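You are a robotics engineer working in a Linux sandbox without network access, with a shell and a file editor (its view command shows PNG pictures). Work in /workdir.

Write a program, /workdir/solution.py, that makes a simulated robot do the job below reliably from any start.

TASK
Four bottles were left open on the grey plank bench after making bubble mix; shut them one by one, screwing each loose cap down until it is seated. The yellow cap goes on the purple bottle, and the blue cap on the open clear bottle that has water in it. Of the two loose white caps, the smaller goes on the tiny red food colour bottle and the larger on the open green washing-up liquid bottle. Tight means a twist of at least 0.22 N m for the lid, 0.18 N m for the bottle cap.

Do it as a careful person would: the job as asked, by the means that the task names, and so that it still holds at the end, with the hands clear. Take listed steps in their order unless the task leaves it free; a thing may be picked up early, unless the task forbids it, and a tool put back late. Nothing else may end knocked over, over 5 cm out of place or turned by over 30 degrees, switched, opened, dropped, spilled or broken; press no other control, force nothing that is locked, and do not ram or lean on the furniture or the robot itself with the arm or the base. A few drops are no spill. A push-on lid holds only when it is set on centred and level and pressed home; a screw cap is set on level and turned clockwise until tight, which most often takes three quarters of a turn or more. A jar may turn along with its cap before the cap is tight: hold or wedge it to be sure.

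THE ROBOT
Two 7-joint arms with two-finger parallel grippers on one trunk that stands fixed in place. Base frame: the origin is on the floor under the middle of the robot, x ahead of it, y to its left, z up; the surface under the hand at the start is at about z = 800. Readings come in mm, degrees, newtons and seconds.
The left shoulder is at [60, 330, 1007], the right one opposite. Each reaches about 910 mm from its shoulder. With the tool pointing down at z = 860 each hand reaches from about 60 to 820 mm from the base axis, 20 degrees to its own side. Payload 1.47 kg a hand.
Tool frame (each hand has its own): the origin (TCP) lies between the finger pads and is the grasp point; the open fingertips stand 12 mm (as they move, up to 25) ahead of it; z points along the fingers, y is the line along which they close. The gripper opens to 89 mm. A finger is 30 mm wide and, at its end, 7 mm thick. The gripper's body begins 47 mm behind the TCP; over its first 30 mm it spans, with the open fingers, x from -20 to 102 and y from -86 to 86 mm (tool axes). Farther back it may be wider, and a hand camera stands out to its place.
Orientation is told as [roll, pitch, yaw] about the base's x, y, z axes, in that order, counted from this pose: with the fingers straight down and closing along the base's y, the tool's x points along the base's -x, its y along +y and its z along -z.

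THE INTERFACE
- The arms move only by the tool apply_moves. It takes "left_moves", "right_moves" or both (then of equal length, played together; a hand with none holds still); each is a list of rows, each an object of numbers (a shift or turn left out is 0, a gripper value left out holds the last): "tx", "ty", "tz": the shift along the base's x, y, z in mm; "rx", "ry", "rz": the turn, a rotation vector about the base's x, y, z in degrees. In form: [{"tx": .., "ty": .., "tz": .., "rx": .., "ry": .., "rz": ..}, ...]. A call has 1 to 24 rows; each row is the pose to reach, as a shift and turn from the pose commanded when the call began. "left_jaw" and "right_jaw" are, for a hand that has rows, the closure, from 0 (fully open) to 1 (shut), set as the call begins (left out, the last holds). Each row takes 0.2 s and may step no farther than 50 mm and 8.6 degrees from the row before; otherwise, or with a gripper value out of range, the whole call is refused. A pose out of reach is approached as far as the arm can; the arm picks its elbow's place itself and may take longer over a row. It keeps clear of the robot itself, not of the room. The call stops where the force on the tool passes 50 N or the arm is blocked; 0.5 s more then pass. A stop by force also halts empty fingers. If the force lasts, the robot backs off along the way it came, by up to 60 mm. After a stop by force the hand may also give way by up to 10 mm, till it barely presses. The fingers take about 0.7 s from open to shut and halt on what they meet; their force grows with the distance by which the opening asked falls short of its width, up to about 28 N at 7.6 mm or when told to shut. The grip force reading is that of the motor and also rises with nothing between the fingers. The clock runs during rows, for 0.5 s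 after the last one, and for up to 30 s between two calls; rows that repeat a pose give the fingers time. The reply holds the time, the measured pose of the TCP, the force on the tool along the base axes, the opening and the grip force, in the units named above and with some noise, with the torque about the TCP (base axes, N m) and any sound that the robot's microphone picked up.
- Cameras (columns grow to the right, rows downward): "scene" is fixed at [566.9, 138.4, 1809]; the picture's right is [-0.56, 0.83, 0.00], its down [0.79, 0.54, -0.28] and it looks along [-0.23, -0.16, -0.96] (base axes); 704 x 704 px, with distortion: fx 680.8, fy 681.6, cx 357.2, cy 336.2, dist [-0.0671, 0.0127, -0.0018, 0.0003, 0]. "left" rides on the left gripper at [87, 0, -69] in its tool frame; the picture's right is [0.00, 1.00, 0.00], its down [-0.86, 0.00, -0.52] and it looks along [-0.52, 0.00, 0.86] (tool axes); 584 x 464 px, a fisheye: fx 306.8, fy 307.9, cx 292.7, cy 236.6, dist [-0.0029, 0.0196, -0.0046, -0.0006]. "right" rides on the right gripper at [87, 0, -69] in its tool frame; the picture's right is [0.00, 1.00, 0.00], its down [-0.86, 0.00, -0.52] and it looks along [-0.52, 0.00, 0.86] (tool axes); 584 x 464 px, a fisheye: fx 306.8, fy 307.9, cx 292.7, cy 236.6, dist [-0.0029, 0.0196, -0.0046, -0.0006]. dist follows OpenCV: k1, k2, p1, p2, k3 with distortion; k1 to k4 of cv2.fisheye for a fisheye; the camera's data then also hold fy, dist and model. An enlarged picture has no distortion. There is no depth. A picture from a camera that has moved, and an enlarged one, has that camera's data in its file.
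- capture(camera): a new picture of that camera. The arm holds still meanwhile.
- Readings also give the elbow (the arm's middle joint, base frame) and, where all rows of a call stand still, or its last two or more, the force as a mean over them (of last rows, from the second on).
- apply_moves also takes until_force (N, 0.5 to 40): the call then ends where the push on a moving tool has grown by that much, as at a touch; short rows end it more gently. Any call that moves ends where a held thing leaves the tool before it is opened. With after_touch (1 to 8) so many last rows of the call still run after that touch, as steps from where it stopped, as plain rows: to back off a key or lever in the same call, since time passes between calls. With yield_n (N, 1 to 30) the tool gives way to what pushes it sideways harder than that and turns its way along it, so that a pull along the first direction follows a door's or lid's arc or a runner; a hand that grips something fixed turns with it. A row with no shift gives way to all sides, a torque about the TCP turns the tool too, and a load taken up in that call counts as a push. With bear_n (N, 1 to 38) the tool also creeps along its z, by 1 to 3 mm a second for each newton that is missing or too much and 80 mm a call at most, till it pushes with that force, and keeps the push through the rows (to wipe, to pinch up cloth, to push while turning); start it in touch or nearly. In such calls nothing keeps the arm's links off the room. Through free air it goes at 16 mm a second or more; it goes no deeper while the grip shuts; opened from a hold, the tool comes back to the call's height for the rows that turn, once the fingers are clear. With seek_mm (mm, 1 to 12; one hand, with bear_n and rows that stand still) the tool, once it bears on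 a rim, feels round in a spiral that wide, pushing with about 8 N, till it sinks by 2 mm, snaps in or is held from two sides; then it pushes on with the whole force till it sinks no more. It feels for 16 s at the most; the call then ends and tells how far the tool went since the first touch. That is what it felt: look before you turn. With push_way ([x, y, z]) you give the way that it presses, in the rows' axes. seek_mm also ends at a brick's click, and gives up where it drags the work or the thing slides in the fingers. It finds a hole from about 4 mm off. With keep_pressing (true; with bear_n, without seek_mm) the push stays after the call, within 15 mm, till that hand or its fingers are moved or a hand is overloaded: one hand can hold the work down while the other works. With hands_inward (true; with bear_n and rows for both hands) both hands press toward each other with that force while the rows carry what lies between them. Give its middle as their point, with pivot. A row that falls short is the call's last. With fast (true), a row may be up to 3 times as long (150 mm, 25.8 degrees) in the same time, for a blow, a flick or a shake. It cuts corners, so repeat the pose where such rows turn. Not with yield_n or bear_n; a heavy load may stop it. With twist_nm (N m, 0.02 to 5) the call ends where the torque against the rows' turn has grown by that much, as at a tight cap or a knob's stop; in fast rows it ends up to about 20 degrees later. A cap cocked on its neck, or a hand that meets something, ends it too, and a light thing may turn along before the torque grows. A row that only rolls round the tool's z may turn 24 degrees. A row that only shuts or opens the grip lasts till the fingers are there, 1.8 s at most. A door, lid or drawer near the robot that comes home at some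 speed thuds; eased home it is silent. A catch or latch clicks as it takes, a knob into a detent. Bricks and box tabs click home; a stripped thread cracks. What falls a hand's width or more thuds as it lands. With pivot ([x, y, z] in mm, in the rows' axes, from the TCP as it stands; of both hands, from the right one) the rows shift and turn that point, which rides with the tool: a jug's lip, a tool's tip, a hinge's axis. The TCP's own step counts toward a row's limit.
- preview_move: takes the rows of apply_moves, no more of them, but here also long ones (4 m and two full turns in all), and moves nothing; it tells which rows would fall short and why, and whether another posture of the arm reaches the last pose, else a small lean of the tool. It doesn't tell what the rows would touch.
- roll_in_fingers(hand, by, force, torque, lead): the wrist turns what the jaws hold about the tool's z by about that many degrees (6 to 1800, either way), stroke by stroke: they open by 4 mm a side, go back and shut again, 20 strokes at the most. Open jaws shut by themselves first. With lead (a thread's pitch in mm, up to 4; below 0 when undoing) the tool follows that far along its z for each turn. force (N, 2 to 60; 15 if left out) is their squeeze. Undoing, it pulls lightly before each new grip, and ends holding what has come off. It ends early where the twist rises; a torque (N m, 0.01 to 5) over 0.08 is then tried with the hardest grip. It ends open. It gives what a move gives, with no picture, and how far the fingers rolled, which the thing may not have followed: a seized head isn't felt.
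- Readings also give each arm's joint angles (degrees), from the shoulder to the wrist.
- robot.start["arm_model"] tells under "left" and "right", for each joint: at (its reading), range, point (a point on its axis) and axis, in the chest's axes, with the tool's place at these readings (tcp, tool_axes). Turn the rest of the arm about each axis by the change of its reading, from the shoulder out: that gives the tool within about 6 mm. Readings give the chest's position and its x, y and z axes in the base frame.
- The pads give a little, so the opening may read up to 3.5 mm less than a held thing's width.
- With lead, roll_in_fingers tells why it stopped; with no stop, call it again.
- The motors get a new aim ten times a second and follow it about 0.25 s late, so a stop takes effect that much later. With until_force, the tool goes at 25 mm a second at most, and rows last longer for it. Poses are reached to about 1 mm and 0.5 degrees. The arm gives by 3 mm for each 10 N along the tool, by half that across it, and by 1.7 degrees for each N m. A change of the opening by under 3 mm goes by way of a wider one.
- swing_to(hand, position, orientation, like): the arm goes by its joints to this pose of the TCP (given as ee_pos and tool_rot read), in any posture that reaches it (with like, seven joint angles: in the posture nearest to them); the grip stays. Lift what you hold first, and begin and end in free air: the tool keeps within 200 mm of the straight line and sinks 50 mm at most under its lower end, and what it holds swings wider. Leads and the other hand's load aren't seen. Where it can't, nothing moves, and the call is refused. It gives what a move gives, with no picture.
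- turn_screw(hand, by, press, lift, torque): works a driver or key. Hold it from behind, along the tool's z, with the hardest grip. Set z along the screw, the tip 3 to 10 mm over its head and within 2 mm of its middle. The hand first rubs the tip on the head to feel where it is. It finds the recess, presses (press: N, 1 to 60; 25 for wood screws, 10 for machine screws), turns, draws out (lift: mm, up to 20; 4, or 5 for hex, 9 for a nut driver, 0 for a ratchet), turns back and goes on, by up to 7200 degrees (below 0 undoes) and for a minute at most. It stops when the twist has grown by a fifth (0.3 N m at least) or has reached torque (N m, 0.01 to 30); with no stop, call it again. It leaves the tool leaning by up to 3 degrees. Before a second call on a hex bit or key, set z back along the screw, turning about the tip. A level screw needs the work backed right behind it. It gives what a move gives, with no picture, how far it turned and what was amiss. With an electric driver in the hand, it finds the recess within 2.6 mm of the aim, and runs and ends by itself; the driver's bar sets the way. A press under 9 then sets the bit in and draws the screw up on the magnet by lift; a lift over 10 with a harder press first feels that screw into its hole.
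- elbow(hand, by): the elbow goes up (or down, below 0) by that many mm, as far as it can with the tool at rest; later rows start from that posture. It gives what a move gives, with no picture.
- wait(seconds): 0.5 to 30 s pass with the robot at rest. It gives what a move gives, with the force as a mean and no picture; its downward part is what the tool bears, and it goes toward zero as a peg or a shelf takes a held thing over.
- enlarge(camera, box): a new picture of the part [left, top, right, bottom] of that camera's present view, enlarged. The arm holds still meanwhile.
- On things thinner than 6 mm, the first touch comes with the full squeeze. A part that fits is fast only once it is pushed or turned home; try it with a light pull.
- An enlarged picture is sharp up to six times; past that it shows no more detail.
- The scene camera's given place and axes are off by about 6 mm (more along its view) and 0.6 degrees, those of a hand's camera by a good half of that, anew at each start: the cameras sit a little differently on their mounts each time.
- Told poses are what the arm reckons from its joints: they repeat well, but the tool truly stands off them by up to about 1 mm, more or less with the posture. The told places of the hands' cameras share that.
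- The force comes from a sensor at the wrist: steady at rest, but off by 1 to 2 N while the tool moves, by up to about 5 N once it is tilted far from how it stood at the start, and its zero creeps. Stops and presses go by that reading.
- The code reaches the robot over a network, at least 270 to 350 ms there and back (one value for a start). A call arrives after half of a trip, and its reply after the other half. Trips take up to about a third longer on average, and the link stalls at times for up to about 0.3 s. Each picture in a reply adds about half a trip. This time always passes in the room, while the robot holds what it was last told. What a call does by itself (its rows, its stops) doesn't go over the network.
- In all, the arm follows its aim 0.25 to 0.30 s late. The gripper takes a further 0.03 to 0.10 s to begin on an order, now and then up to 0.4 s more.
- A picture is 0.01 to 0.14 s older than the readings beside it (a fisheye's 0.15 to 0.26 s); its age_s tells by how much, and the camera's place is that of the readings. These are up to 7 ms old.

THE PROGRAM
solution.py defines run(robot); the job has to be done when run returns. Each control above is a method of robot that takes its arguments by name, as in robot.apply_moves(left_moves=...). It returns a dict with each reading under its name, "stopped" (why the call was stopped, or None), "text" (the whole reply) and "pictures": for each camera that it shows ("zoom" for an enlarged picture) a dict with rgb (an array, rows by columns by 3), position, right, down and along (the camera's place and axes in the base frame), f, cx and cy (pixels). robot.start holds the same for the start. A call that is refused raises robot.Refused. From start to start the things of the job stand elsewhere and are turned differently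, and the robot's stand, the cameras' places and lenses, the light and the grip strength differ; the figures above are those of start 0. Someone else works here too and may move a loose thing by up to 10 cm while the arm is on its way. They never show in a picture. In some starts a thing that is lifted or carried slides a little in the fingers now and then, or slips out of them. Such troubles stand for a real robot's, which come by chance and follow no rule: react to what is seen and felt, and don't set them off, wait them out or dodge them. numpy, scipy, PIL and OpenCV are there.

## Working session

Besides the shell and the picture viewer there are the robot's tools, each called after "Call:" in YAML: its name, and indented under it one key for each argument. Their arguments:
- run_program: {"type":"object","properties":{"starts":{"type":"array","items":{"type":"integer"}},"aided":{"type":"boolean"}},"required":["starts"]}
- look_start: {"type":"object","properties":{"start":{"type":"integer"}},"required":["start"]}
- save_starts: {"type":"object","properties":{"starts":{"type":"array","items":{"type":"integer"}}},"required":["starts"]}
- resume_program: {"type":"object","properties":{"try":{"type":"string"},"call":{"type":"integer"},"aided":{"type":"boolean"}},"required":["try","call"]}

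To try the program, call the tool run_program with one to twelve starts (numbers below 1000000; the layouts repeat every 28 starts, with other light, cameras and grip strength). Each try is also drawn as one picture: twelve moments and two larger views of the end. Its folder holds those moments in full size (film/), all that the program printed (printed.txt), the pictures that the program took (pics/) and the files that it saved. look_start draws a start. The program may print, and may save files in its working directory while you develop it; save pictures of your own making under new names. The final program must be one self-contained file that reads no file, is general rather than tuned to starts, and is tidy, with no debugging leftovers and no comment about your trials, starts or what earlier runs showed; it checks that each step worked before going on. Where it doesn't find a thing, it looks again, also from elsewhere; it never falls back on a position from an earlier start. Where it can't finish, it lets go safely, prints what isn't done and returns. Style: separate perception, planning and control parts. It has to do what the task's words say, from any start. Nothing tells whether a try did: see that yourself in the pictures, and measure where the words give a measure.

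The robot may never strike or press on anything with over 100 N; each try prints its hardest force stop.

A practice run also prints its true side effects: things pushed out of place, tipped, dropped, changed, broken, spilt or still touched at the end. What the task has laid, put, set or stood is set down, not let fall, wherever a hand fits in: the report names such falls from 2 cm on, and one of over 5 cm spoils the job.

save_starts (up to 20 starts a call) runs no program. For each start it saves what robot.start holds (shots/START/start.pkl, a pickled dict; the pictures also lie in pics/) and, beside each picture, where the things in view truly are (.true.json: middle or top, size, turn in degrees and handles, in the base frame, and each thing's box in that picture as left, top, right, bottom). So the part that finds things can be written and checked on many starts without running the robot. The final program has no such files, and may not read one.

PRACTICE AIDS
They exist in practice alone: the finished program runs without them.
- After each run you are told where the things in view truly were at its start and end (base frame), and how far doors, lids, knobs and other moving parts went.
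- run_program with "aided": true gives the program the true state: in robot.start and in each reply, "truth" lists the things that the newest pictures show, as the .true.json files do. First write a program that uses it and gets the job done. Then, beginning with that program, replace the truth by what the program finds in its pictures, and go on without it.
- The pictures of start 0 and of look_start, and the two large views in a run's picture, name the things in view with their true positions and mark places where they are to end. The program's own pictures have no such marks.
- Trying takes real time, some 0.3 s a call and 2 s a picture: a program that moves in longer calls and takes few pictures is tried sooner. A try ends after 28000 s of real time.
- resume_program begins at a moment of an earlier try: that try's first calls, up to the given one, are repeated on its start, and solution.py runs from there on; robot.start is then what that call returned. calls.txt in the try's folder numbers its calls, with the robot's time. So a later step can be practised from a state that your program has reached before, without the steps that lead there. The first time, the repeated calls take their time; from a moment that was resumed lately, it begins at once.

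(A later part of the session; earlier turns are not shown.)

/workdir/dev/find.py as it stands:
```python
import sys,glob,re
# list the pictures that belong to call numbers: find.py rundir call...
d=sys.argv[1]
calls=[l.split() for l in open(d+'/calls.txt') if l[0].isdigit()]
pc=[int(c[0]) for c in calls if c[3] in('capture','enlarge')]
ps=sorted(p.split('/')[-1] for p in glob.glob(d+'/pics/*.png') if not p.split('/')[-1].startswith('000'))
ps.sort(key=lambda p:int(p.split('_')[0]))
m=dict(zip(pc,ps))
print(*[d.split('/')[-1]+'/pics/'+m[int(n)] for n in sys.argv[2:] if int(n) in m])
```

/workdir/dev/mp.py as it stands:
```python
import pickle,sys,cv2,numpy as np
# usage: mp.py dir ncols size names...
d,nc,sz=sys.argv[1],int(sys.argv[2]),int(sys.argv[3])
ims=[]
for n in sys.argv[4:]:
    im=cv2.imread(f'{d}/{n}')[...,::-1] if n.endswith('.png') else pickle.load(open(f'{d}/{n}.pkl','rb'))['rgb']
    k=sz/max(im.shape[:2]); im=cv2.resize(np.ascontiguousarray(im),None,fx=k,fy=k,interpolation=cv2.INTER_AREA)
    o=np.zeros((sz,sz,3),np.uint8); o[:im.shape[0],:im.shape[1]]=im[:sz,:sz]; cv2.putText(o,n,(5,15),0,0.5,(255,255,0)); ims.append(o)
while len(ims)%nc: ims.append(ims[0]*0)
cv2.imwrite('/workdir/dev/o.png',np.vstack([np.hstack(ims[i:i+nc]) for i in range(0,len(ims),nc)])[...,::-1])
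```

```bash
cd /workdir && ls runs/022_start6 && grep -v ' turn ' runs/022_start6/log.txt | cut -c1-260 | tail -90
```

```text
calls.txt
film
film.png
log.txt
pics
printed.txt
solution.py
[357 523s] held 0.71 [-0.3 -0.7 19.8] [ 560.3  35.9 1044.6] 31.2 <whi [ 560.   35. 1024.] y-104.0 t0>
[359 528s] contact [ 0.4 -0.4 1.9] [0.5 0.2] [0. 0.3 0.6] <whi [560.  34. 971.] y-104.0 t0> <gre [559.  36. 881.] y-30.0 t0>
[362 532s] contact [-0.6 1. -7.5] [-1. -0.6] [ 0.1 -0.1 0.1] <whi [559.  36. 962.] y-104.0 t0> <gre [559.  35. 882.] y-30.0 t0>
[364 532s] held 0.7 [-0.3 -0.7 30. ] [559.1 36.5 983.3] 31.2 <whi [559.  36. 962.] y-104.0 t0>
[368 536s] sight green bottle (([561.9, 34.4]), 0.51) [559.  37.1] <gre [559.  35. 881.] y-30.0 t0> <whi [559.  35. 961.] y-104.0 t0>
[368 536s] level [ 3.9 0.9 -0. ]
[370 540s] Setback: the large white cap does not sit level on its bottle.
[370 540s] state <pur [ 672. -266.  866.] y-73.0 t0> <cle [634. -69. 892.] y94.0 t0> <red [667. 224. 836.] y71.0 t0> <gre [559.  35. 882.] y-30.0 t0> <yel [ 672. -266.  929.] y-15.0 t0> <blu [634. -69. 979.] y-69.0 t0> <whi [667. 224. 869.] y39.0 t0> <whi [559
[371 542s] JUMP green bottle [559.0, 35.0, 882.0] [559.0, 36.0, 945.0] 0 hands [[558.9, 36.3, 1044.9], [350.2, -478.7, 1110.0]]
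[372 546s] JUMP green bottle [559.0, 36.0, 945.0] [512.0, 477.0, 946.0] 0 hands [[511.2, 477.3, 1045.2], [350.1, -478.8, 1110.0]]
[374 546s] gone scene green bottle [559.  37.1] <gre [512. 477. 947.] y0.0 t0>
[376 546s] search scene green bottle None <gre [512. 477. 947.] y0.0 t0>
[378 552s] search right green bottle None <gre [512. 477. 947.] y0.0 t0>
[381 557s] search right green bottle None <gre [512. 477. 947.] y0.0 t0>
[384 565s] search right green bottle None <gre [512. 476. 946.] y0.0 t0>
[387 572s] search right green bottle None <gre [512. 476. 947.] y0.0 t0>
[389 579s] JUMP green bottle [512.0, 477.0, 947.0] [441.0, 201.0, 946.0] 0 hands [[440.8, 200.9, 1045.5], [350.4, -478.4, 1110.2]]
[390 581s] JUMP green bottle [441.0, 201.0, 946.0] [449.0, 202.0, 882.0] 1 hands [[450.4, 200.8, 966.1], [350.4, -478.5, 1110.2]]
[390 581s] STOPPED apply_moves stopped in row 5 (left hand): the force on the tool passed its limit at 54 N (the readings are from after the stop); the commanded pose is now the measured one
[390 581s] Setback: the left hand was stopped: stopped in row 5 (left hand): the force on the tool passed its limit at 54 N (the readings are from after the stop); the commanded pose is now the measured one.
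[390 581s] state <pur [ 672. -266.  866.] y-73.0 t0> <cle [634. -69. 892.] y94.0 t0> <red [667. 224. 836.] y71.0 t0> <gre [449. 202. 882.] y-20.0 t1> <yel [ 672. -266.  929.] y-15.0 t0> <blu [634. -69. 979.] y-69.0 t0> <whi [667. 224. 869.] y39.0 t0> <whi [449
[391 582s] JUMP green bottle [449.0, 202.0, 882.0] [449.0, 202.0, 959.0] 1 hands [[449.7, 201.0, 1043.8], [350.4, -478.4, 1110.2]]
[392 585s] JUMP green bottle [449.0, 202.0, 959.0] [508.0, 478.0, 961.0] 1 hands [[510.9, 478.7, 1045.2], [350.4, -478.4, 1110.2]]
[395 585s] search scene green bottle None <gre [507. 478. 961.] y-1.0 t1>
[397 591s] search right green bottle None <gre [508. 478. 961.] y-1.0 t1>
[400 597s] search right green bottle None <gre [508. 477. 961.] y-1.0 t1>
[403 603s] search right green bottle None <gre [508. 478. 961.] y-1.0 t1>
[406 611s] search right green bottle None <gre [508. 477. 961.] y-1.0 t1>
[408 617s] JUMP green bottle [508.0, 477.0, 961.0] [437.0, 202.0, 960.0] 1 hands [[440.4, 200.8, 1044.9], [350.2, -478.7, 1110.1]]
[409 619s] JUMP green bottle [437.0, 202.0, 960.0] [445.0, 203.0, 883.0] 4 hands [[451.8, 199.9, 966.9], [350.0, -478.7, 1110.2]]
[409 619s] STOPPED apply_moves stopped in row 5 (left hand): the force on the tool passed its limit at 55 N (the readings are from after the stop); the commanded pose is now the measured one
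[409 619s] Setback: the left hand was stopped: stopped in row 5 (left hand): the force on the tool passed its limit at 55 N (the readings are from after the stop); the commanded pose is now the measured one.
[409 619s] state <pur [ 672. -266.  866.] y-73.0 t0> <cle [634. -69. 892.] y94.0 t0> <red [667. 224. 836.] y71.0 t0> <gre [445. 203. 883.] y-20.0 t4> <yel [ 672. -266.  929.] y-15.0 t0> <blu [634. -69. 979.] y-69.0 t0> <whi [667. 224. 869.] y39.0 t0> <whi [451
[410 620s] JUMP green bottle [445.0, 203.0, 883.0] [445.0, 202.0, 957.0] 4 hands [[451.5, 199.7, 1041.9], [350.3, -478.6, 1110.2]]
[410 620s] off [0.3 0.2 3.1] 0.1
[411 621s] off [0.4 0.1 3. ] 0.1
[413 625s] JUMP green bottle [445.0, 202.0, 961.0] [503.0, 479.0, 962.0] 5 hands [[510.7, 479.6, 1045.3], [350.3, -478.4, 1110.2]]
[416 625s] search scene green bottle None <gre [503. 478. 962.] y-2.0 t5>
[417 630s] JUMP green bottle [503.0, 478.0, 962.0] [431.0, 204.0, 961.0] 5 hands [[439.3, 200.8, 1044.9], [350.2, -478.8, 1110.1]]
[418 632s] JUMP green bottle [431.0, 204.0, 961.0] [440.0, 204.0, 884.0] 10 hands [[451.7, 199.6, 967.4], [350.0, -478.9, 1110.2]]
[418 632s] STOPPED apply_moves stopped in row 5 (left hand): the force on the tool passed its limit at 56 N (the readings are from after the stop); the commanded pose is now the measured one
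[418 632s] Setback: the left hand was stopped: stopped in row 5 (left hand): the force on the tool passed its limit at 56 N (the readings are from after the stop); the commanded pose is now the measured one.
[418 632s] state <pur [ 672. -266.  866.] y-73.0 t0> <cle [634. -69. 892.] y94.0 t0> <red [667. 224. 836.] y71.0 t0> <gre [440. 204. 884.] y-21.0 t10> <yel [ 672. -266.  929.] y-15.0 t0> <blu [634. -69. 979.] y-69.0 t0> <whi [667. 224. 869.] y39.0 t0> <whi [45
[419 634s] JUMP green bottle [440.0, 204.0, 884.0] [441.0, 204.0, 959.0] 8 hands [[451.7, 199.7, 1043.3], [350.2, -478.7, 1110.1]]
[420 636s] JUMP green bottle [441.0, 204.0, 959.0] [487.0, 480.0, 881.0] 0 hands [[510.7, 478.4, 1044.2], [350.2, -478.6, 1110.2]]
[423 636s] search scene green bottle (([487.5, 486.1]), 0.55) <gre [487. 480. 881.] y-3.0 t0>
[427 647s] put down [440.1 200.5 825.7] <whi [433. 203. 808.] y-98.0 t0>
[431 652s] gone scene large white cap [440.1 200.5] <whi [433. 203. 808.] y-98.0 t0>
[433 652s] search scene large white cap (([433.3, 205.8]), 0.92) <whi [433. 203. 808.] y-98.0 t0>
[433 652s] PLAN set green bottle left -18 20 [110.1 -59.9]
[438 659s] sight green bottle (([488. , 479.6]), 0.67) [487.5 486.1] <gre [487. 480. 881.] y-3.0 t0>
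[441 663s] sight green bottle (([487.8, 480.8]), 0.68) [488. 479.6] <gre [487. 480. 881.] y-3.0 t0>
[441 663s] neck [([488.1, 479.7]), ([487.8, 480.8])]
[446 669s] sight large white cap (([433.1, 203.4]), 0.54) [433.3 205.8] <whi [433. 203. 808.] y-98.0 t0>
[450 674s] held 0.79 [-1.5 -0.7 21. ] [433. 203. 829.] 31.2 <whi [433. 203. 808.] y-98.0 t0>
[458 684s] sight green bottle (([487. , 480.8]), 0.65) [487.8 480.8] <gre [487. 480. 881.] y-3.0 t0>
[460 684s] held 0.48 [-1.5 -0.7 19.8] [ 487.5 480.9 1044.5] 31.2 <whi [ 488.  481. 1027.] y-58.0 t0>
[462 689s] contact [ 0.2 0. -2.1] [0.2 0. ] [ 0.5 0.2 -0.3] <whi [489. 481. 971.] y-58.0 t0> <gre [487. 480. 881.] y-3.0 t0>
[464 689s] held 0.58 [-1.5 -0.7 18.3] [488.9 480.8 988.6] 31.2 <whi [489. 481. 971.] y-58.0 t0>
[467 695s] contact [ -1.2 -0.1 -10.3] [-1.1 -0.4] [0.2 0.2 0.7] <whi [488. 480. 962.] y-58.0 t0> <gre [488. 480. 882.] y-3.0 t0>
[469 695s] held 0.61 [-1.5 -0.7 17.3] [487.5 480.7 978.9] 31.2 <whi [488. 480. 962.] y-58.0 t0>
[473 698s] sight green bottle (([492.2, 481.7]), 0.56) [485.8 480.8] <gre [489. 480. 881.] y-3.0 t0> <whi [489. 480. 962.] y-58.0 t0>
[473 698s] level [ 6.3 1.4 -0. ]
[475 703s] Setback: the large white cap does not sit level on its bottle.
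[475 703s] state <pur [ 672. -266.  866.] y-73.0 t0> <cle [634. -69. 892.] y94.0 t0> <red [667. 224. 836.] y71.0 t0> <gre [489. 480. 881.] y-3.0 t0> <yel [ 672. -266.  929.] y-15.0 t0> <blu [634. -69. 979.] y-69.0 t0> <whi [667. 224. 869.] y39.0 t0> <whi [489.
[476 706s] STOPPED apply_moves stopped in row 3 (left hand): the held thing left the tool; the commanded pose is now the measured one
[476 706s] Setback: the left hand was stopped: stopped in row 3 (left hand): the held thing left the tool; the commanded pose is now the measured one.
[476 706s] state <pur [ 672. -266.  866.] y-73.0 t0> <cle [634. -69. 892.] y94.0 t0> <red [667. 224. 836.] y71.0 t0> <gre [492. 487. 881.] y-7.0 t0> <yel [ 672. -266.  929.] y-15.0 t0> <blu [634. -69. 979.] y-69.0 t0> <whi [667. 224. 869.] y39.0 t0> <whi [492.
[480 709s] gone scene green bottle [485.8 480.8] <gre [492. 487. 881.] y-7.0 t0>
[482 709s] search scene green bottle None <gre [492. 487. 881.] y-7.0 t0>
[485 709s] search scene large white cap None <whi [492. 487. 962.] y-62.0 t0>
[487 717s] search left green bottle None <gre [492. 487. 881.] y-7.0 t0>
[487 717s] search left large white cap None <whi [492. 487. 962.] y-62.0 t0>
[491 722s] search left green bottle None <gre [492. 487. 881.] y-7.0 t0>
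[491 722s] search left large white cap None <whi [492. 487. 962.] y-62.0 t0>
[494 728s] search right green bottle None <gre [492. 487. 881.] y-7.0 t0>
[494 728s] search right large white cap None <whi [492. 487. 962.] y-62.0 t0>
[497 734s] search right green bottle None <gre [492. 487. 881.] y-7.0 t0>
[497 734s] search right large white cap None <whi [492. 487. 962.] y-62.0 t0>
[500 741s] search left green bottle None <gre [492. 487. 881.] y-7.0 t0>
[501 741s] search left large white cap None <whi [492. 487. 962.] y-62.0 t0>
[505 748s] search left green bottle None <gre [492. 487. 881.] y-7.0 t0>
[505 748s] search left large white cap None <whi [492. 487. 962.] y-62.0 t0>
[508 756s] search right green bottle None <gre [492. 487. 881.] y-7.0 t0>
[509 756s] search right large white cap None <whi [492. 487. 962.] y-62.0 t0>
[512 764s] search right green bottle None <gre [492. 487. 881.] y-7.0 t0>
[514 764s] search right large white cap None <whi [492. 487. 962.] y-62.0 t0>
[515 769s] Setback: the green bottle is not found.
[515 769s] state <pur [ 672. -266.  866.] y-73.0 t0> <cle [634. -69. 892.] y94.0 t0> <red [667. 224. 836.] y71.0 t0> <gre [492. 487. 881.] y-7.0 t0> <yel [ 672. -266.  929.] y-15.0 t0> <blu [634. -69. 979.] y-69.0 t0> <whi [667. 224. 869.] y39.0 t0> <whi [492.
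[515 769s] tight: ['clear bottle', 'red bottle', 'purple bottle']
```

View /workdir/runs/022_start6/film.png

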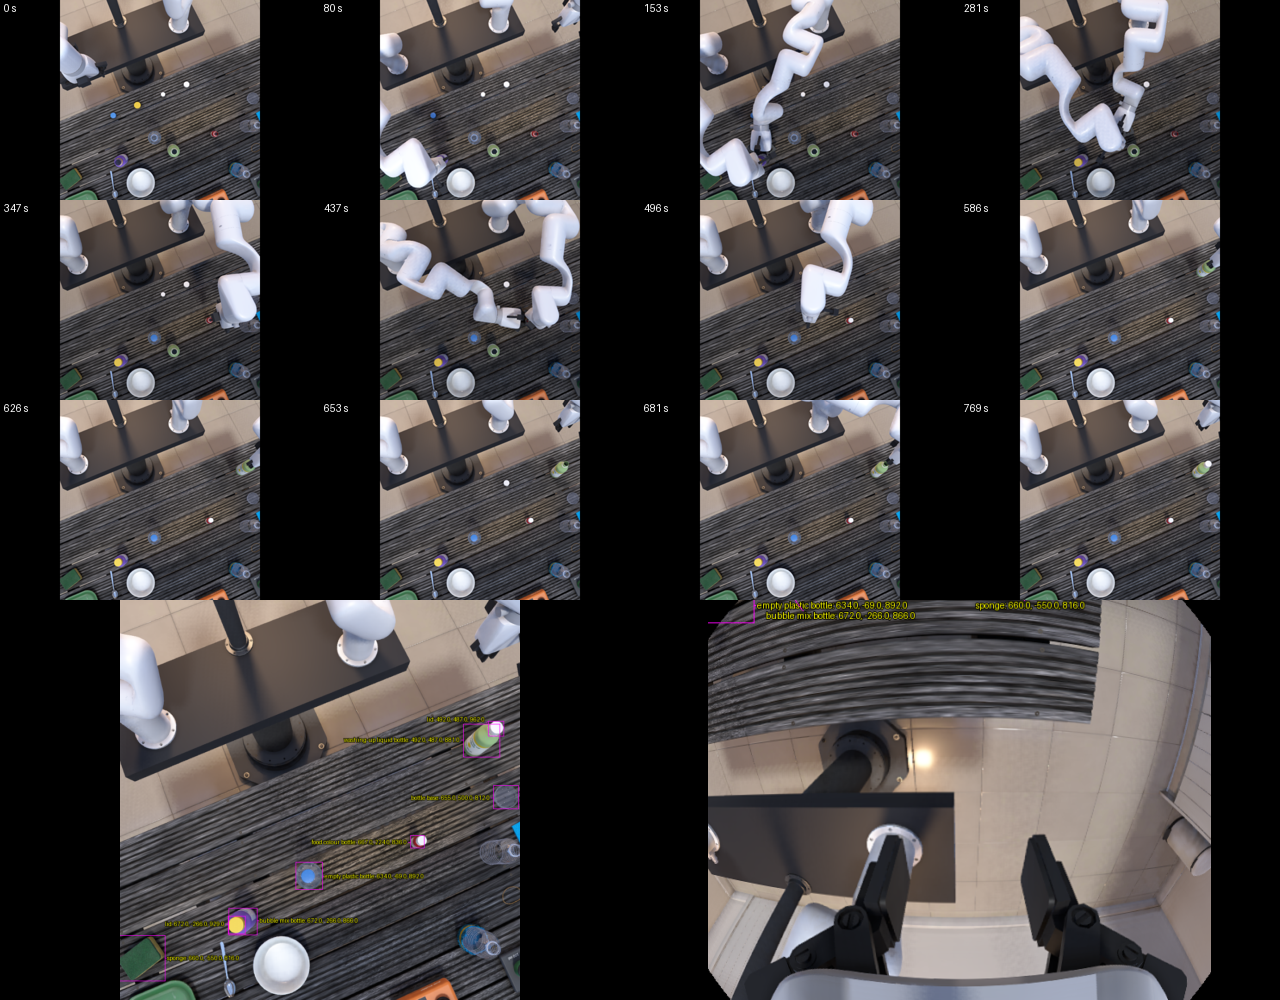

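```bash
cd /workdir && python dev/mp.py runs 3 420 $(python dev/find.py runs/022_start6 357 364 368 460 464 469 473 446 472) && grep -E "level|held|sight" runs/022_start*/log.txt | cut -c1-220 | grep -E "level|held" | head -90
```

```text
runs/022_start18/log.txt:[46 62s] held 0.89 [ 0.2 0.4 21.3] [389.5 -90.3 829.3] 35.3 <yel [390. -90. 808.] y-90.0 t0>
runs/022_start18/log.txt:[56 70s] held 0.8 [ 0.2 0.4 21.3] [ 597.1 -224.8 1014.4] 35.3 <yel [ 598. -224.  994.] y-115.0 t0>
runs/022_start18/log.txt:[63 80s] held 0.88 [ 0.2 0.4 21.3] [ 596.3 -223.5 952.7] 35.3 <yel [ 597. -224.  932.] y-115.0 t0>
runs/022_start18/log.txt:[67 83s] level [ 0.  0.1 -0. ]
runs/022_start18/log.txt:[108 151s] level [1. 0. 0.]
runs/022_start18/log.txt:[138 195s] held 0.88 [-0.5 1. 20.1] [ 390.6 -230.2 827.1] 30.1 <blu [ 390. -231.  807.] y-90.0 t0>
runs/022_start18/log.txt:[148 203s] held 0.85 [-0.5 1. 19.8] [ 507.6 -116.1 1066.2] 30.1 <blu [ 507. -116. 1046.] y-81.0 t0>
runs/022_start18/log.txt:[152 209s] held 0.81 [-0.5 1. 20.1] [ 507.6 -115.7 1001.8] 30.1 <blu [ 507. -116.  982.] y-81.0 t0>
runs/022_start18/log.txt:[156 212s] level [ 0.7 -0.3 0. ]
runs/022_start18/log.txt:[195 278s] level [ 0.8 -0.1 -0. ]
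runs/022_start18/log.txt:[222 314s] held 0.82 [-0.5 -0.1 21.4] [390.7 59.6 829.4] 23.2 <whi [390.  60. 808.] y-90.0 t0>
runs/022_start18/log.txt:[232 322s] held 0.74 [-0.5 -0.1 21.6] [521.3 87.1 955.2] 23.2 <whi [521.  88. 934.] y-79.0 t0>
runs/022_start18/log.txt:[236 327s] held 0.81 [-0.5 -0.1 22.4] [522.  85.7 892.8] 23.2 <whi [521.  86. 872.] y-79.0 t0>
runs/022_start18/log.txt:[240 330s] level [-0.8 0.1 0. ]
runs/022_start18/log.txt:[277 388s] level [0. 0.2 0. ]
runs/022_start18/log.txt:[303 424s] held 0.84 [ 0.5 0.6 21.1] [389.9 199. 829.1] 31.1 <whi [390. 200. 808.] y-90.0 t0>
runs/022_start18/log.txt:[313 432s] held 0.76 [ 0.5 0.6 21.6] [ 615.3 -49.6 1045.3] 31.1 <whi [ 616.  -49. 1024.] y-122.0 t0>
runs/022_start18/log.txt:[317 438s] held 0.76 [ 0.5 0.6 21.1] [615. -49.9 982.6] 31.1 <whi [616. -50. 962.] y-122.0 t0>
runs/022_start18/log.txt:[321 441s] level [-0.3 0.3 -0. ]
runs/022_start18/log.txt:[376 532s] level [-0.2 -0.  0. ]
runs/022_start24/log.txt:[66 95s] held 0.87 [-0.2 -0.7 21.2] [ 489.9 -139.9 829.2] 35.7 <yel [ 490. -140.  808.] y-90.0 t0>
runs/022_start24/log.txt:[76 103s] held 0.73 [-0.2 -0.7 16.7] [ 670.8 -286.8 1014.6] 35.7 <yel [ 671. -287.  999.] y-109.0 t0>
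runs/022_start24/log.txt:[80 109s] held 0.74 [-0.2 -0.7 16.7] [ 672.7 -287.8 948. ] 35.7 <yel [ 673. -287.  932.] y-109.0 t0>
runs/022_start24/log.txt:[84 113s] level [-0.7 0.3 -0. ]
runs/022_start24/log.txt:[120 171s] level [-0.9 -0.4 -0. ]
runs/022_start24/log.txt:[164 235s] held 0.83 [ 0. -0.2 19.9] [ 490.2 -279.9 826.9] 30.1 <blu [ 490. -280.  807.] y-90.0 t0>
runs/022_start24/log.txt:[174 243s] held 0.71 [ 0. -0.2 19.4] [ 638.1 -139.9 1065.8] 30.1 <blu [ 638. -140. 1046.] y-79.0 t0>
runs/022_start24/log.txt:[244 335s] held 0.82 [ 0.8 -0.8 20.1] [ 489. -278.9 827.1] 29.7 <blu [ 489. -279.  807.] y-94.0 t0>
runs/022_start24/log.txt:[254 343s] held 0.72 [ 0.8 -0.8 20.8] [ 637.6 -139.9 1065.9] 29.7 <blu [ 638. -139. 1046.] y-53.0 t0>
runs/022_start24/log.txt:[258 349s] held 0.71 [ 0.8 -0.8 21.8] [ 638. -140.1 1001.8] 29.7 <blu [ 638. -140.  982.] y-53.0 t0>
runs/022_start24/log.txt:[262 352s] level [ 1.5 0.2 -0. ]
runs/022_start24/log.txt:[303 417s] level [ 2.7 -1.2 -0. ]
runs/022_start24/log.txt:[347 482s] held 0.73 [ 0.5 0. 20.8] [489.5 10.1 828.8] 23.1 <whi [490.  10. 808.] y-90.0 t0>
runs/022_start24/log.txt:[356 490s] held 0.66 [ 0.5 0. 22.3] [665.5 254.8 954.7] 23.1 <whi [667. 254. 934.] y-61.0 t0>
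runs/022_start24/log.txt:[360 495s] held 0.78 [ 0.5 0. 21.1] [666.3 254.2 892.4] 23.1 <whi [667. 254. 871.] y-61.0 t0>
runs/022_start24/log.txt:[364 499s] level [-1. -0.1 -0. ]
runs/022_start24/log.txt:[401 554s] level [ 0.1 -0. -0. ]
runs/022_start24/log.txt:[444 620s] held 0.83 [ 0.4 -0.7 20.8] [489.6 149.7 828.8] 31.1 <whi [490. 150. 808.] y-90.0 t0>
runs/022_start24/log.txt:[454 627s] held 0.59 [ 0.4 -0.7 20.6] [ 617.7  75.3 1044.7] 31.1 <whi [ 618.   75. 1024.] y-122.0 t0>
runs/022_start24/log.txt:[476 656s] held 0.52 [ 0.4 -0.7 27.6] [618.4 75.3 982.2] 31.1 <whi [619.  75. 961.] y-122.0 t0>
runs/022_start24/log.txt:[480 659s] level [-1.1 0.9 -0. ]
runs/022_start24/log.txt:[516 718s] level [-0.3 0.1 -0. ]
runs/022_start3/log.txt:[46 66s] held 0.84 [ 0.2 -0.3 21.1] [488.8 -40.6 829.1] 35.7 <yel [490. -40. 808.] y-90.0 t0>
runs/022_start3/log.txt:[56 75s] held 0.81 [ 0.2 -0.3 21.6] [ 593.5 -276.4 1015.1] 35.7 <yel [ 595. -276.  994.] y-138.0 t0>
runs/022_start3/log.txt:[60 82s] held 0.69 [ 0.2 -0.3 21.1] [ 593.1 -275.5 952.5] 35.7 <yel [ 594. -276.  932.] y-138.0 t0>
runs/022_start3/log.txt:[64 85s] level [-0.5 0.2 0. ]
runs/022_start3/log.txt:[97 144s] level [0.7 0.1 0. ]
runs/022_start3/log.txt:[124 182s] held 0.85 [ 0.2 0.7 20. ] [ 489.6 -180.6 827. ] 30.3 <blu [ 490. -180.  807.] y-90.0 t0>
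runs/022_start3/log.txt:[134 190s] held 0.78 [ 0.2 0.7 20.5] [ 603.6 -40.1 1065.8] 30.3 <blu [ 604.  -40. 1046.] y-81.0 t0>
runs/022_start3/log.txt:[144 204s] held 0.72 [ 0.2 0.7 20.8] [ 603.6 -40.3 1001.6] 30.3 <blu [604. -40. 982.] y-81.0 t0>
runs/022_start3/log.txt:[148 208s] level [ 0.8 -0.9 -0. ]
runs/022_start3/log.txt:[186 280s] level [ 0.7 -0.7 0. ]
runs/022_start3/log.txt:[232 353s] held 0.84 [-0.2 0.8 20.9] [490.3 109.8 828.9] 23.7 <whi [490. 109. 808.] y-90.0 t0>
runs/022_start3/log.txt:[242 362s] held 0.72 [-0.2 0.8 20.9] [657.1 203.9 954.3] 23.7 <whi [657. 203. 934.] y-75.0 t0>
runs/022_start3/log.txt:[246 368s] held 0.79 [-0.2 0.8 21.2] [658.1 204.5 892.5] 23.7 <whi [658. 204. 872.] y-75.0 t0>
runs/022_start3/log.txt:[250 372s] level [-0.3 -0.4 -0. ]
runs/022_start3/log.txt:[287 433s] level [ 0.3 0.7 -0. ]
runs/022_start3/log.txt:[332 506s] held 0.85 [ 0.3 0.5 21.2] [489.6 250.2 829.2] 31.2 <whi [490. 249. 808.] y-90.0 t0>
runs/022_start3/log.txt:[342 514s] held 0.77 [ 0.3 0.5 21.7] [ 498.4 111.9 1045.1] 31.2 <whi [ 499.  111. 1024.] y-106.0 t0>
runs/022_start3/log.txt:[346 520s] held 0.78 [ 0.3 0.5 21.7] [499.4 112.6 982.6] 31.2 <whi [500. 112. 962.] y-106.0 t0>
runs/022_start3/log.txt:[350 524s] level [-0.6 -0.1 0. ]
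runs/022_start3/log.txt:[385 583s] level [ 0.9 -0.1 -0. ]
runs/022_start6/log.txt:[46 67s] held 0.81 [-0.3 -0.2 21.6] [440.2 -90.7 829.6] 35.1 <yel [440. -90. 808.] y-90.0 t0>
runs/022_start6/log.txt:[56 76s] held 0.78 [-0.3 -0.2 21.1] [ 672.4 -267.5 1014.9] 35.1 <yel [ 673. -267.  994.] y-116.0 t0>
runs/022_start6/log.txt:[75 101s] held 0.8 [-0.3 -0.2 21.6] [ 671.9 -266.7 953.1] 35.1 <yel [ 672. -266.  932.] y-116.0 t0>
runs/022_start6/log.txt:[79 105s] level [-0.7 -0.1 -0. ]
runs/022_start6/log.txt:[116 169s] level [ 0.4 -0.9 -0. ]
runs/022_start6/log.txt:[142 207s] held 0.75 [-0.4 0.7 19.5] [ 440.8 -230.6 826.5] 29.9 <blu [ 440. -231.  807.] y-90.0 t0>
runs/022_start6/log.txt:[152 216s] held 0.74 [-0.4 0.7 17. ] [ 635.6 -68. 1065.9] 29.9 <blu [ 635.  -68. 1049.] y-78.0 t0>
runs/022_start6/log.txt:[156 222s] held 0.67 [-0.4 0.7 17. ] [634.8 -68.1 999.2] 29.9 <blu [634. -68. 982.] y-77.0 t0>
runs/022_start6/log.txt:[160 226s] level [ 1.3 -0.1 0. ]
runs/022_start6/log.txt:[199 297s] level [-0.4 0.5 0. ]
runs/022_start6/log.txt:[245 366s] held 0.82 [-0.3 -0.5 21. ] [440.7 60.8 829. ] 23.1 <whi [440.  60. 808.] y-90.0 t0>
runs/022_start6/log.txt:[255 376s] held 0.8 [-0.3 -0.5 18. ] [666. 225.9 955.1] 23.1 <whi [666. 225. 938.] y-63.0 t0>
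runs/022_start6/log.txt:[262 386s] held 0.75 [-0.3 -0.5 17.8] [666.3 225.4 888.9] 23.1 <whi [666. 224. 872.] y-63.0 t0>
runs/022_start6/log.txt:[266 390s] level [0.3 0.2 0. ]
runs/022_start6/log.txt:[303 447s] level [ 0.2 0.5 -0. ]
runs/022_start6/log.txt:[347 513s] held 0.85 [-0.3 -0.7 20.5] [439.9 200.9 828.5] 31.2 <whi [440. 200. 808.] y-90.0 t0>
runs/022_start6/log.txt:[357 523s] held 0.71 [-0.3 -0.7 19.8] [ 560.3  35.9 1044.6] 31.2 <whi [ 560.   35. 1024.] y-104.0 t0>
runs/022_start6/log.txt:[364 532s] held 0.7 [-0.3 -0.7 30. ] [559.1 36.5 983.3] 31.2 <whi [559.  36. 962.] y-104.0 t0>
runs/022_start6/log.txt:[368 536s] level [ 3.9 0.9 -0. ]
runs/022_start6/log.txt:[370 540s] Setback: the large white cap does not sit level on its bottle.
runs/022_start6/log.txt:[450 674s] held 0.79 [-1.5 -0.7 21. ] [433. 203. 829.] 31.2 <whi [433. 203. 808.] y-98.0 t0>
runs/022_start6/log.txt:[460 684s] held 0.48 [-1.5 -0.7 19.8] [ 487.5 480.9 1044.5] 31.2 <whi [ 488.  481. 1027.] y-58.0 t0>
runs/022_start6/log.txt:[464 689s] held 0.58 [-1.5 -0.7 18.3] [488.9 480.8 988.6] 31.2 <whi [489. 481. 971.] y-58.0 t0>
runs/022_start6/log.txt:[469 695s] held 0.61 [-1.5 -0.7 17.3] [487.5 480.7 978.9] 31.2 <whi [488. 480. 962.] y-58.0 t0>
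runs/022_start6/log.txt:[473 698s] level [ 6.3 1.4 -0. ]
runs/022_start6/log.txt:[475 703s] Setback: the large white cap does not sit level on its bottle.
runs/022_start6/log.txt:[476 706s] STOPPED apply_moves stopped in row 3 (left hand): the held thing left the tool; the commanded pose is now the measured one
runs/022_start6/log.txt:[476 706s] Setback: the left hand was stopped: stopped in row 3 (left hand): the held thing left the tool; the commanded pose is now the measured one.
```

View /workdir/dev/o.png

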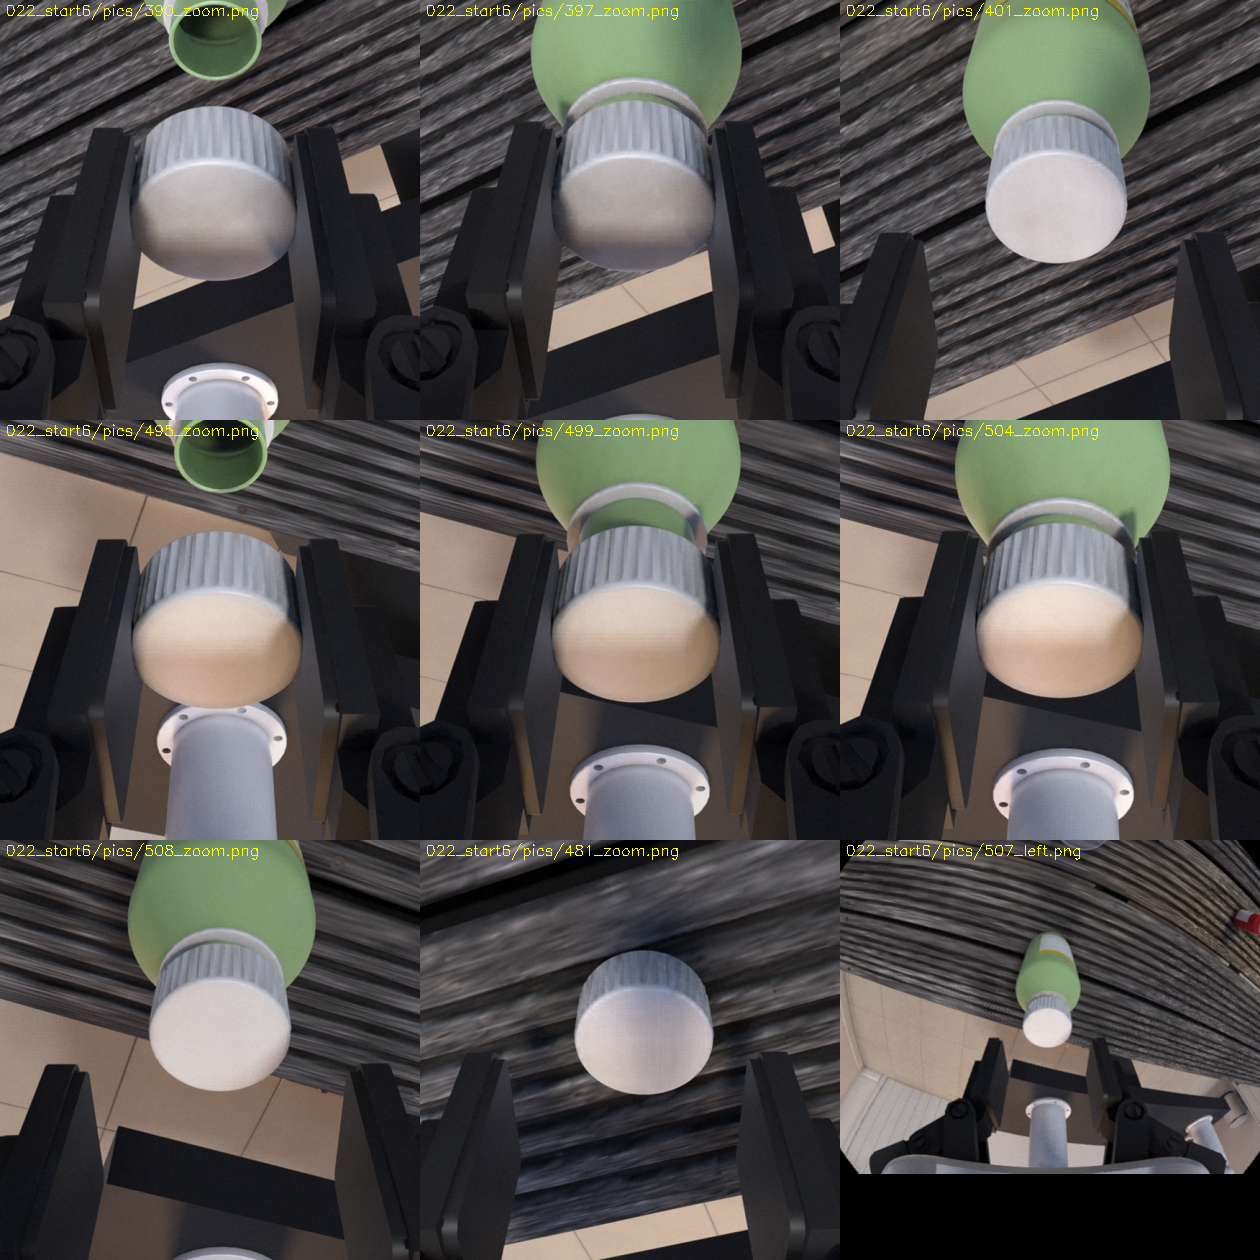

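```bash
cd /workdir && sed -n '/PLAN set clear/,/PLAN screw clear/p' runs/022_start24/log.txt | cut -c1-250; grep -h contact runs/022_start{3,6,18}/log.txt | cut -c1-200; ls runs/022_start24/pics | head -12; head -20 runs/022_start24/log.txt | cut -c1-250
```

```text
[146 216s] PLAN set clear bottle right 7 18 [108.2 -61.8]
[152 222s] sight clear bottle (([ 637.5, -139.4]), 0.69) [ 638.1 -140.1] <cle [ 638. -140.  892.] y-169.0 t0>
[155 226s] sight clear bottle (([ 637.7, -139.9]), 0.7) [ 637.5 -139.4] <cle [ 638. -140.  892.] y-169.0 t0>
[155 226s] neck [([ 637.6, -139.5]), ([ 637.7, -139.8])]
[160 232s] sight blue cap (([ 489.7, -279.8]), 0.85) [ 489.2 -278.3] <blu [ 490. -280.  807.] y-90.0 t0>
[164 235s] held 0.83 [ 0. -0.2 19.9] [ 490.2 -279.9 826.9] 30.1 <blu [ 490. -280.  807.] y-90.0 t0>
[172 243s] sight clear bottle (([ 637.5, -139.7]), 0.68) [ 637.7 -139.9] <cle [ 638. -140.  892.] y-169.0 t0>
[174 243s] held 0.71 [ 0. -0.2 19.4] [ 638.1 -139.9 1065.8] 30.1 <blu [ 638. -140. 1046.] y-79.0 t0>
[176 249s] contact [ 0.3 -0.2 -0.3] [0.2 0.3] [ 0.2 -0.7 0.1] <blu [ 637. -140.  991.] y-79.0 t0> <cle [ 638. -140.  892.] y-169.0 t0>
[179 252s] contact [-0.9 0.8 0.3] [-0.6 -1. ] [ 0.2 -0.6 0.9] <blu [ 637. -139.  991.] y-79.0 t0> <cle [ 638. -140.  892.] y-169.0 t0>
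[182 256s] contact [-1.3 -0.9 0.4] [-1.5 0.5] [ 0.3 -0.6 0.5] <blu [ 636. -141.  991.] y-79.0 t0> <cle [ 638. -140.  892.] y-169.0 t0>
[185 260s] contact [0.6 0.6 0.6] [ 0.8 -0.3] [ 1. -0.6 0.3] <blu [ 638. -139.  991.] y-79.0 t0> <cle [ 638. -140.  892.] y-169.0 t0>
[188 263s] contact [ 0.2 -1.3 0.4] [-0.2 1.3] [ 0.4 -0.6 0.8] <blu [ 638. -141.  991.] y-79.0 t0> <cle [ 638. -140.  892.] y-169.0 t0>
[191 267s] contact [ 1.6 -0.7 0.5] [1.3 1.2] [ 0.1 -0.5 0.5] <blu [ 639. -140.  991.] y-79.0 t0> <cle [ 638. -140.  892.] y-169.0 t0>
[194 271s] contact [-0.1 1.9 0.3] [ 0.5 -1.8] [ 0. -0.6 0.5] <blu [ 637. -138.  991.] y-79.0 t0> <cle [ 638. -140.  892.] y-169.0 t0>
[197 275s] contact [1.7 0.8 0.4] [ 1.9 -0.3] [-0.1 -0.5 0.7] <blu [ 639. -139.  991.] y-79.0 t0> <cle [ 638. -140.  892.] y-169.0 t0>
[200 278s] contact [-1.8 -0.  0.4] [-1.7 -0.5] [-0.1 -0.5 0.7] <blu [ 635. -140.  991.] y-79.0 t0> <cle [ 638. -140.  892.] y-169.0 t0>
[203 282s] contact [-1. -2.5 0.4] [-1.7 2.1] [-0.1 -0.6 0.6] <blu [ 636. -142.  991.] y-79.0 t0> <cle [ 638. -140.  892.] y-169.0 t0>
[206 286s] contact [1.3 2.1 0.4] [ 1.9 -1.5] [ 0.1 -0.5 0.6] <blu [ 639. -138.  991.] y-79.0 t0> <cle [ 638. -140.  892.] y-169.0 t0>
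[209 290s] contact [-1.8 1.7 0.3] [-1.2 -2.1] [-0.1 -0.4 0.9] <blu [ 635. -138.  991.] y-79.0 t0> <cle [ 638. -140.  892.] y-169.0 t0>
[212 294s] contact [ 1.5 -1.8 0.3] [0.9 2.2] [ 0.1 -0.8 0.6] <blu [ 639. -141.  991.] y-79.0 t0> <cle [ 638. -140.  892.] y-169.0 t0>
[215 297s] contact [ 2.5 -0.4 0.3] [2.2 1.1] [-0.3 -0.6 0.7] <blu [ 640. -140.  991.] y-79.0 t0> <cle [ 638. -140.  892.] y-169.0 t0>
[216 298s] Setback: the blue cap does not go over the neck.
[216 298s] state <pur [ 671. -288.  866.] y-112.0 t0> <cle [ 638. -140.  892.] y-169.0 t0> <red [731. 217. 836.] y152.0 t0> <gre [792.  25. 881.] y-165.0 t0> <yel [ 671. -288.  929.] y-13.0 t0> <blu [ 640. -140.  995.] y-79.0 t0> <whi [490.  10. 808.
[223 311s] put down [ 489.8 -279.4 825.2] <blu [ 490. -279.  807.] y-94.0 t0>
[226 315s] PLAN set clear bottle right 7 48 [108.2 -61.8]
[232 321s] sight clear bottle (([ 637.6, -139.6]), 0.68) [ 637.5 -139.7] <cle [ 638. -140.  892.] y-169.0 t0>
[235 325s] sight clear bottle (([ 637.4, -139.7]), 0.7) [ 637.6 -139.6] <cle [ 638. -140.  892.] y-169.0 t0>
[235 325s] neck [([ 637.5, -139.7]), ([ 637.5, -139.7])]
[240 331s] sight blue cap (([ 489. , -278.8]), 0.85) [ 489.8 -279.4] <blu [ 490. -279.  807.] y-94.0 t0>
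[244 335s] held 0.82 [ 0.8 -0.8 20.1] [ 489. -278.9 827.1] 29.7 <blu [ 489. -279.  807.] y-94.0 t0>
[252 343s] sight clear bottle (([ 637.9, -139.4]), 0.69) [ 637.4 -139.7] <cle [ 638. -140.  892.] y-169.0 t0>
[254 343s] held 0.72 [ 0.8 -0.8 20.8] [ 637.6 -139.9 1065.9] 29.7 <blu [ 638. -139. 1046.] y-53.0 t0>
[256 349s] contact [ -0.  0.4 -10. ] [ 0.3 -0.2] [-0.3 -0.2 0.5] <blu [ 638. -140.  982.] y-53.0 t0> <cle [ 638. -140.  892.] y-169.0 t0>
[258 349s] held 0.71 [ 0.8 -0.8 21.8] [ 638. -140.1 1001.8] 29.7 <blu [ 638. -140.  982.] y-53.0 t0>
[262 352s] sight clear bottle (([ 639.1, -138. ]), 0.78) [ 637.9 -139. ] <cle [ 638. -140.  892.] y-169.0 t0> <blu [ 638. -140.  982.] y-53.0 t0>
[262 352s] level [ 1.5 0.2 -0. ]
[265 358s] PLAN screw clear bottle left -54.0 [ 637.9 -139. ] [108.3 -61.7]
[58 82s] contact [ 0.1  0.4 -10.1] [ 0.2 -0.4] [-0.6 -0.3 0. ] <yel [ 594. -276.  932.] y-138.0 t0> <pur [ 594. -275.  867.] y-19.0 t0>
[136 196s] contact [ 0.1 0.4 -0.8] [ 0.3 -0.3] [-0.2 -0.6 0.3] <blu [604. -39. 991.] y-81.0 t0> <cle [604. -40. 892.] y32.0 t0>
[139 200s] contact [-0.5 -0.7 -0.6] [-0.8 0.4] [-0.3 0.  0.6] <blu [603. -40. 991.] y-81.0 t0> <cle [604. -40. 892.] y32.0 t0>
[142 204s] contact [ 0.5 -0.8 -9.9] [0.1 0.9] [-0.8 -0.3 0.1] <blu [604. -40. 982.] y-81.0 t0> <cle [604. -40. 892.] y32.0 t0>
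[244 368s] contact [-0.1 -0.2 -9.4] [-0.  0.2] [0. 0.4 0.5] <whi [658. 204. 872.] y-75.0 t0> <red [658. 204. 837.] y152.0 t0>
[344 520s] contact [ 0.4 -0.6 -10.1] [0.7 0.3] [-0.1 0.2 0.5] <whi [500. 112. 962.] y-106.0 t0> <gre [499. 112. 882.] y134.0 t0>
[58 82s] contact [-0.3 0.1 0.4] [-0.3 -0.1] [-0.2 0.2 0.8] <yel [ 673. -266.  941.] y-116.0 t0> <pur [ 672. -266.  866.] y-75.0 t0>
[61 85s] contact [1.4 0.2 0.4] [ 1.4 -0. ] [ 0.2 -0.3 0.7] <yel [ 675. -266.  941.] y-116.0 t0> <pur [ 672. -266.  866.] y-75.0 t0>
[64 89s] contact [ 0.4 -0.8 0.3] [0.3 0.9] [-0.2 -0.1 0.7] <yel [ 674. -267.  941.] y-116.0 t0> <pur [ 672. -266.  866.] y-75.0 t0>
[67 93s] contact [0.2 1. 0.5] [ 0.3 -0.9] [-0.1 0.2 0.9] <yel [ 674. -265.  941.] y-116.0 t1> <pur [ 672. -266.  866.] y-75.0 t0>
[70 97s] contact [-0.2 -1.2 0.4] [-0.3 1.2] [-0.2 0.1 0.7] <yel [ 673. -267.  941.] y-116.0 t1> <pur [ 672. -266.  866.] y-75.0 t0>
[73 101s] contact [-1.5 -0.2 -9. ] [-1.5 0. ] [-0.1 -0.1 0.7] <yel [ 672. -266.  932.] y-116.0 t0> <pur [ 672. -266.  867.] y-75.0 t0>
[154 222s] contact [-0.2 -0.1 -8.8] [-0.2 -0. ] [-0.4 -0.3 0.1] <blu [634. -68. 982.] y-77.0 t0> <cle [634. -68. 892.] y93.0 t0>
[257 382s] contact [ 0.5 -0. -0.5] [ 0.5 -0.1] [0.2 0.1 0.7] <whi [667. 224. 881.] y-63.0 t0> <red [666. 225. 836.] y71.0 t0>
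[260 386s] contact [ -0.6  0.6 -10.1] [-0.7 -0.5] [0.1 0. 0.5] <whi [666. 224. 872.] y-63.0 t0> <red [666. 224. 837.] y71.0 t0>
[359 528s] contact [ 0.4 -0.4 1.9] [0.5 0.2] [0. 0.3 0.6] <whi [560.  34. 971.] y-104.0 t0> <gre [559.  36. 881.] y-30.0 t0>
[362 532s] contact [-0.6 1. -7.5] [-1. -0.6] [ 0.1 -0.1 0.1] <whi [559.  36. 962.] y-104.0 t0> <gre [559.  35. 882.] y-30.0 t0>
[462 689s] contact [ 0.2 0. -2.1] [0.2 0. ] [ 0.5 0.2 -0.3] <whi [489. 481. 971.] y-58.0 t0> <gre [487. 480. 881.] y-3.0 t0>
[467 695s] contact [ -1.2 -0.1 -10.3] [-1.1 -0.4] [0.2 0.2 0.7] <whi [488. 480. 962.] y-58.0 t0> <gre [488. 480. 882.] y-3.0 t0>
[58 75s] contact [ 0.9 -0. -0. ] [0.9 0.2] [-0.3 0.1 0.4] <yel [ 599. -224.  941.] y-115.0 t0> <pur [ 597. -224.  866.] y175.0 t0>
[61 80s] contact [-0.8 0.2 -9.6] [-0.7 -0.3] [-0.2 0.1 0.4] <yel [ 597. -224.  932.] y-115.0 t0> <pur [ 597. -224.  867.] y175.0 t0>
[150 209s] contact [ 0.2 -0.2 -9. ] [0.1 0.3] [-0.5 -0.2 0.2] <blu [ 507. -116.  982.] y-81.0 t0> <cle [ 507. -116.  892.] y80.0 t0>
[234 327s] contact [ 0. -0.2 -9.8] [0.1 0.2] [-0.6 0.4 0.8] <whi [521.  86. 872.] y-79.0 t0> <red [521.  86. 837.] y-102.0 t0>
[315 438s] contact [ 0.1  0.3 -10. ] [ 0.3 -0.1] [-0.4 -0.2 0.3] <whi [616. -50. 962.] y-122.0 t0> <gre [616. -50. 882.] y111.0 t0>
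000_left.json
000_left.png
000_right.json
000_right.png
000_scene.json
000_scene.png
005_scene.json
005_scene.png
006_zoom.json
006_zoom.png
007_zoom.json
007_zoom.png
[12 7s] survey [('pur', 0.83), ('cle', 0.69), ('red', 0.9), ('gre', 0.89), ('yel', 0.93), ('blu', 0.93), ('sma', 0.95), ('lar', 0.94)]
[26 41s] purple bottle 1 [ 719.3 -297.5] [0. 0.] <pur [ 721. -299.  866.] y-107.0 t0>
[26 41s] clear bottle 1 [804.1 -79.2] [0. 0.] <cle [806. -79. 892.] y-168.0 t0>
[26 41s] red bottle 2 [730.4 215.1] [0.1 0.2] <red [731. 217. 836.] y152.0 t0>
[26 41s] green bottle 1 [790.4 24. ] [0. 0.] <gre [792.  25. 881.] y-165.0 t0>
[26 41s] yellow cap 6 [ 489.4 -139.1] [0.2 0.2] <yel [ 490. -140.  808.] y-90.0 t0>
[26 41s] blue cap 3 [ 489.2 -278.3] [0.1 0.1] <blu [ 490. -280.  807.] y-90.0 t0>
[26 41s] small white cap 7 [489.8 10.1] [0.2 0.2] <whi [490.  10. 808.] y-90.0 t0>
[26 41s] large white cap 6 [490.2 149.4] [0.2 0.1] <whi [490. 150. 808.] y-90.0 t0>
[26 41s] {'scene': ([ 0.5, 0. , 10.9, 0.1, 0.3, -0.4]), 'left': ([ 0.3, -0.2, 0.3, 0.1, -0.6, -0.3]), 'right': ([ 5.7, 0.2, 6.6, 0.1, -0. , -0.3])}
[27 41s] PLAN room purple bottle right -12.0 [ 719.3 -297.5 670.4 -287.2]
[33 51s] sight purple bottle (([ 719. , -299.8]), 0.81) [ 719.3 -297.5] <pur [ 721. -299.  866.] y-107.0 t0>
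[37 58s] holding 53.2 13.4 [-1.6 0.4 -0.1] <pur [ 721. -300.  866.] y-108.0 t0>
[39 61s] carry [ 662.4 -285.8 858.6] 53.2 <pur [ 671. -288.  877.] y-108.0 t0>
[41 64s] stood [ 663.1 -285.9 847.8] <pur [ 672. -287.  866.] y-108.0 t0>
[46 74s] PLAN set purple bottle right 24 4 [ 94. -76.]
[52 80s] sight purple bottle (([ 671.9, -286.2]), 0.76) [ 670.3 -287.2] <pur [ 672. -287.  866.] y-108.0 t0>
[55 84s] sight purple bottle (([ 671. , -287.4]), 0.76) [ 671.9 -286.2] <pur [ 672. -287.  866.] y-108.0 t0>
[55 84s] neck [([ 671.5, -286.7]), ([ 671.4, -286.8])]
[62 91s] sight yellow cap (([ 489.5, -139.7]), 0.89) [ 489.4 -139.1] <yel [ 490. -140.  808.] y-90.0 t0>
```

```bash
cd /workdir && ls runs | tail -12; ls runs/021_start1; grep -m3 held runs/021_start1/printed.txt | cut -c1-200; grep -m2 -E "sight.*<.*<" runs/021_start1/printed.txt | cut -c1-250; cat runs/022_start6/pics/401_zoom.json; head -8 runs/022_start6/calls.txt | cut -c1-200
```

```text
020_start23
020_start24
020_start25
020_start6
021_start0
021_start1
021_start18
021_start6
022_start18
022_start24
022_start3
022_start6
calls.txt
film
film.png
pics
printed.txt
solution.py
[47 64s] held 0.81 [ 0.1 -0.6 20.7] [439.6 -90.6 828.7] 35.5 <yel [440. -90. 808.] y-90.0 t0>
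[57 72s] held 0.85 [ 0.1 -0.6 19.7] [ 586.8 -242.3 1014.9] 35.2 <yel [ 587. -242.  995.] y-137.0 t0>
[61 78s] held 0.74 [ 0.1 -0.6 19.5] [ 588.1 -241.6 951.3] 35.2 <yel [ 589. -241.  932.] y-137.0 t0>
[65 82s] sight purple bottle (([ 587.7, -241.5]), 0.76) [ 588.1 -241. ] <pur [ 589. -241.  866.] y66.0 t0> <yel [ 589. -241.  931.] y-137.0 t0>
[74 95s] sight purple bottle None [ 588.1 -241. ] <pur [ 589. -241.  866.] y66.0 t0> <yel [ 589. -241.  931.] y-137.0 t0>
{"position": [634.8, -6.8, 1087.5], "right": [-0.5041, -0.8637, 0.0076], "down": [-0.7362, 0.4343, 0.5191], "along": [-0.4516, 0.256, -0.8547], "f": 880.3, "cx": 309.3, "cy": 210.4, "age_s": 0.188}1 4.2 s swing_to
2 7.4 s swing_to
3 7.8 s capture
4 9.0 s enlarge
5 10.6 s enlarge
6 11.8 s enlarge
7 13.1 s enlarge
8 14.0 s enlarge
```

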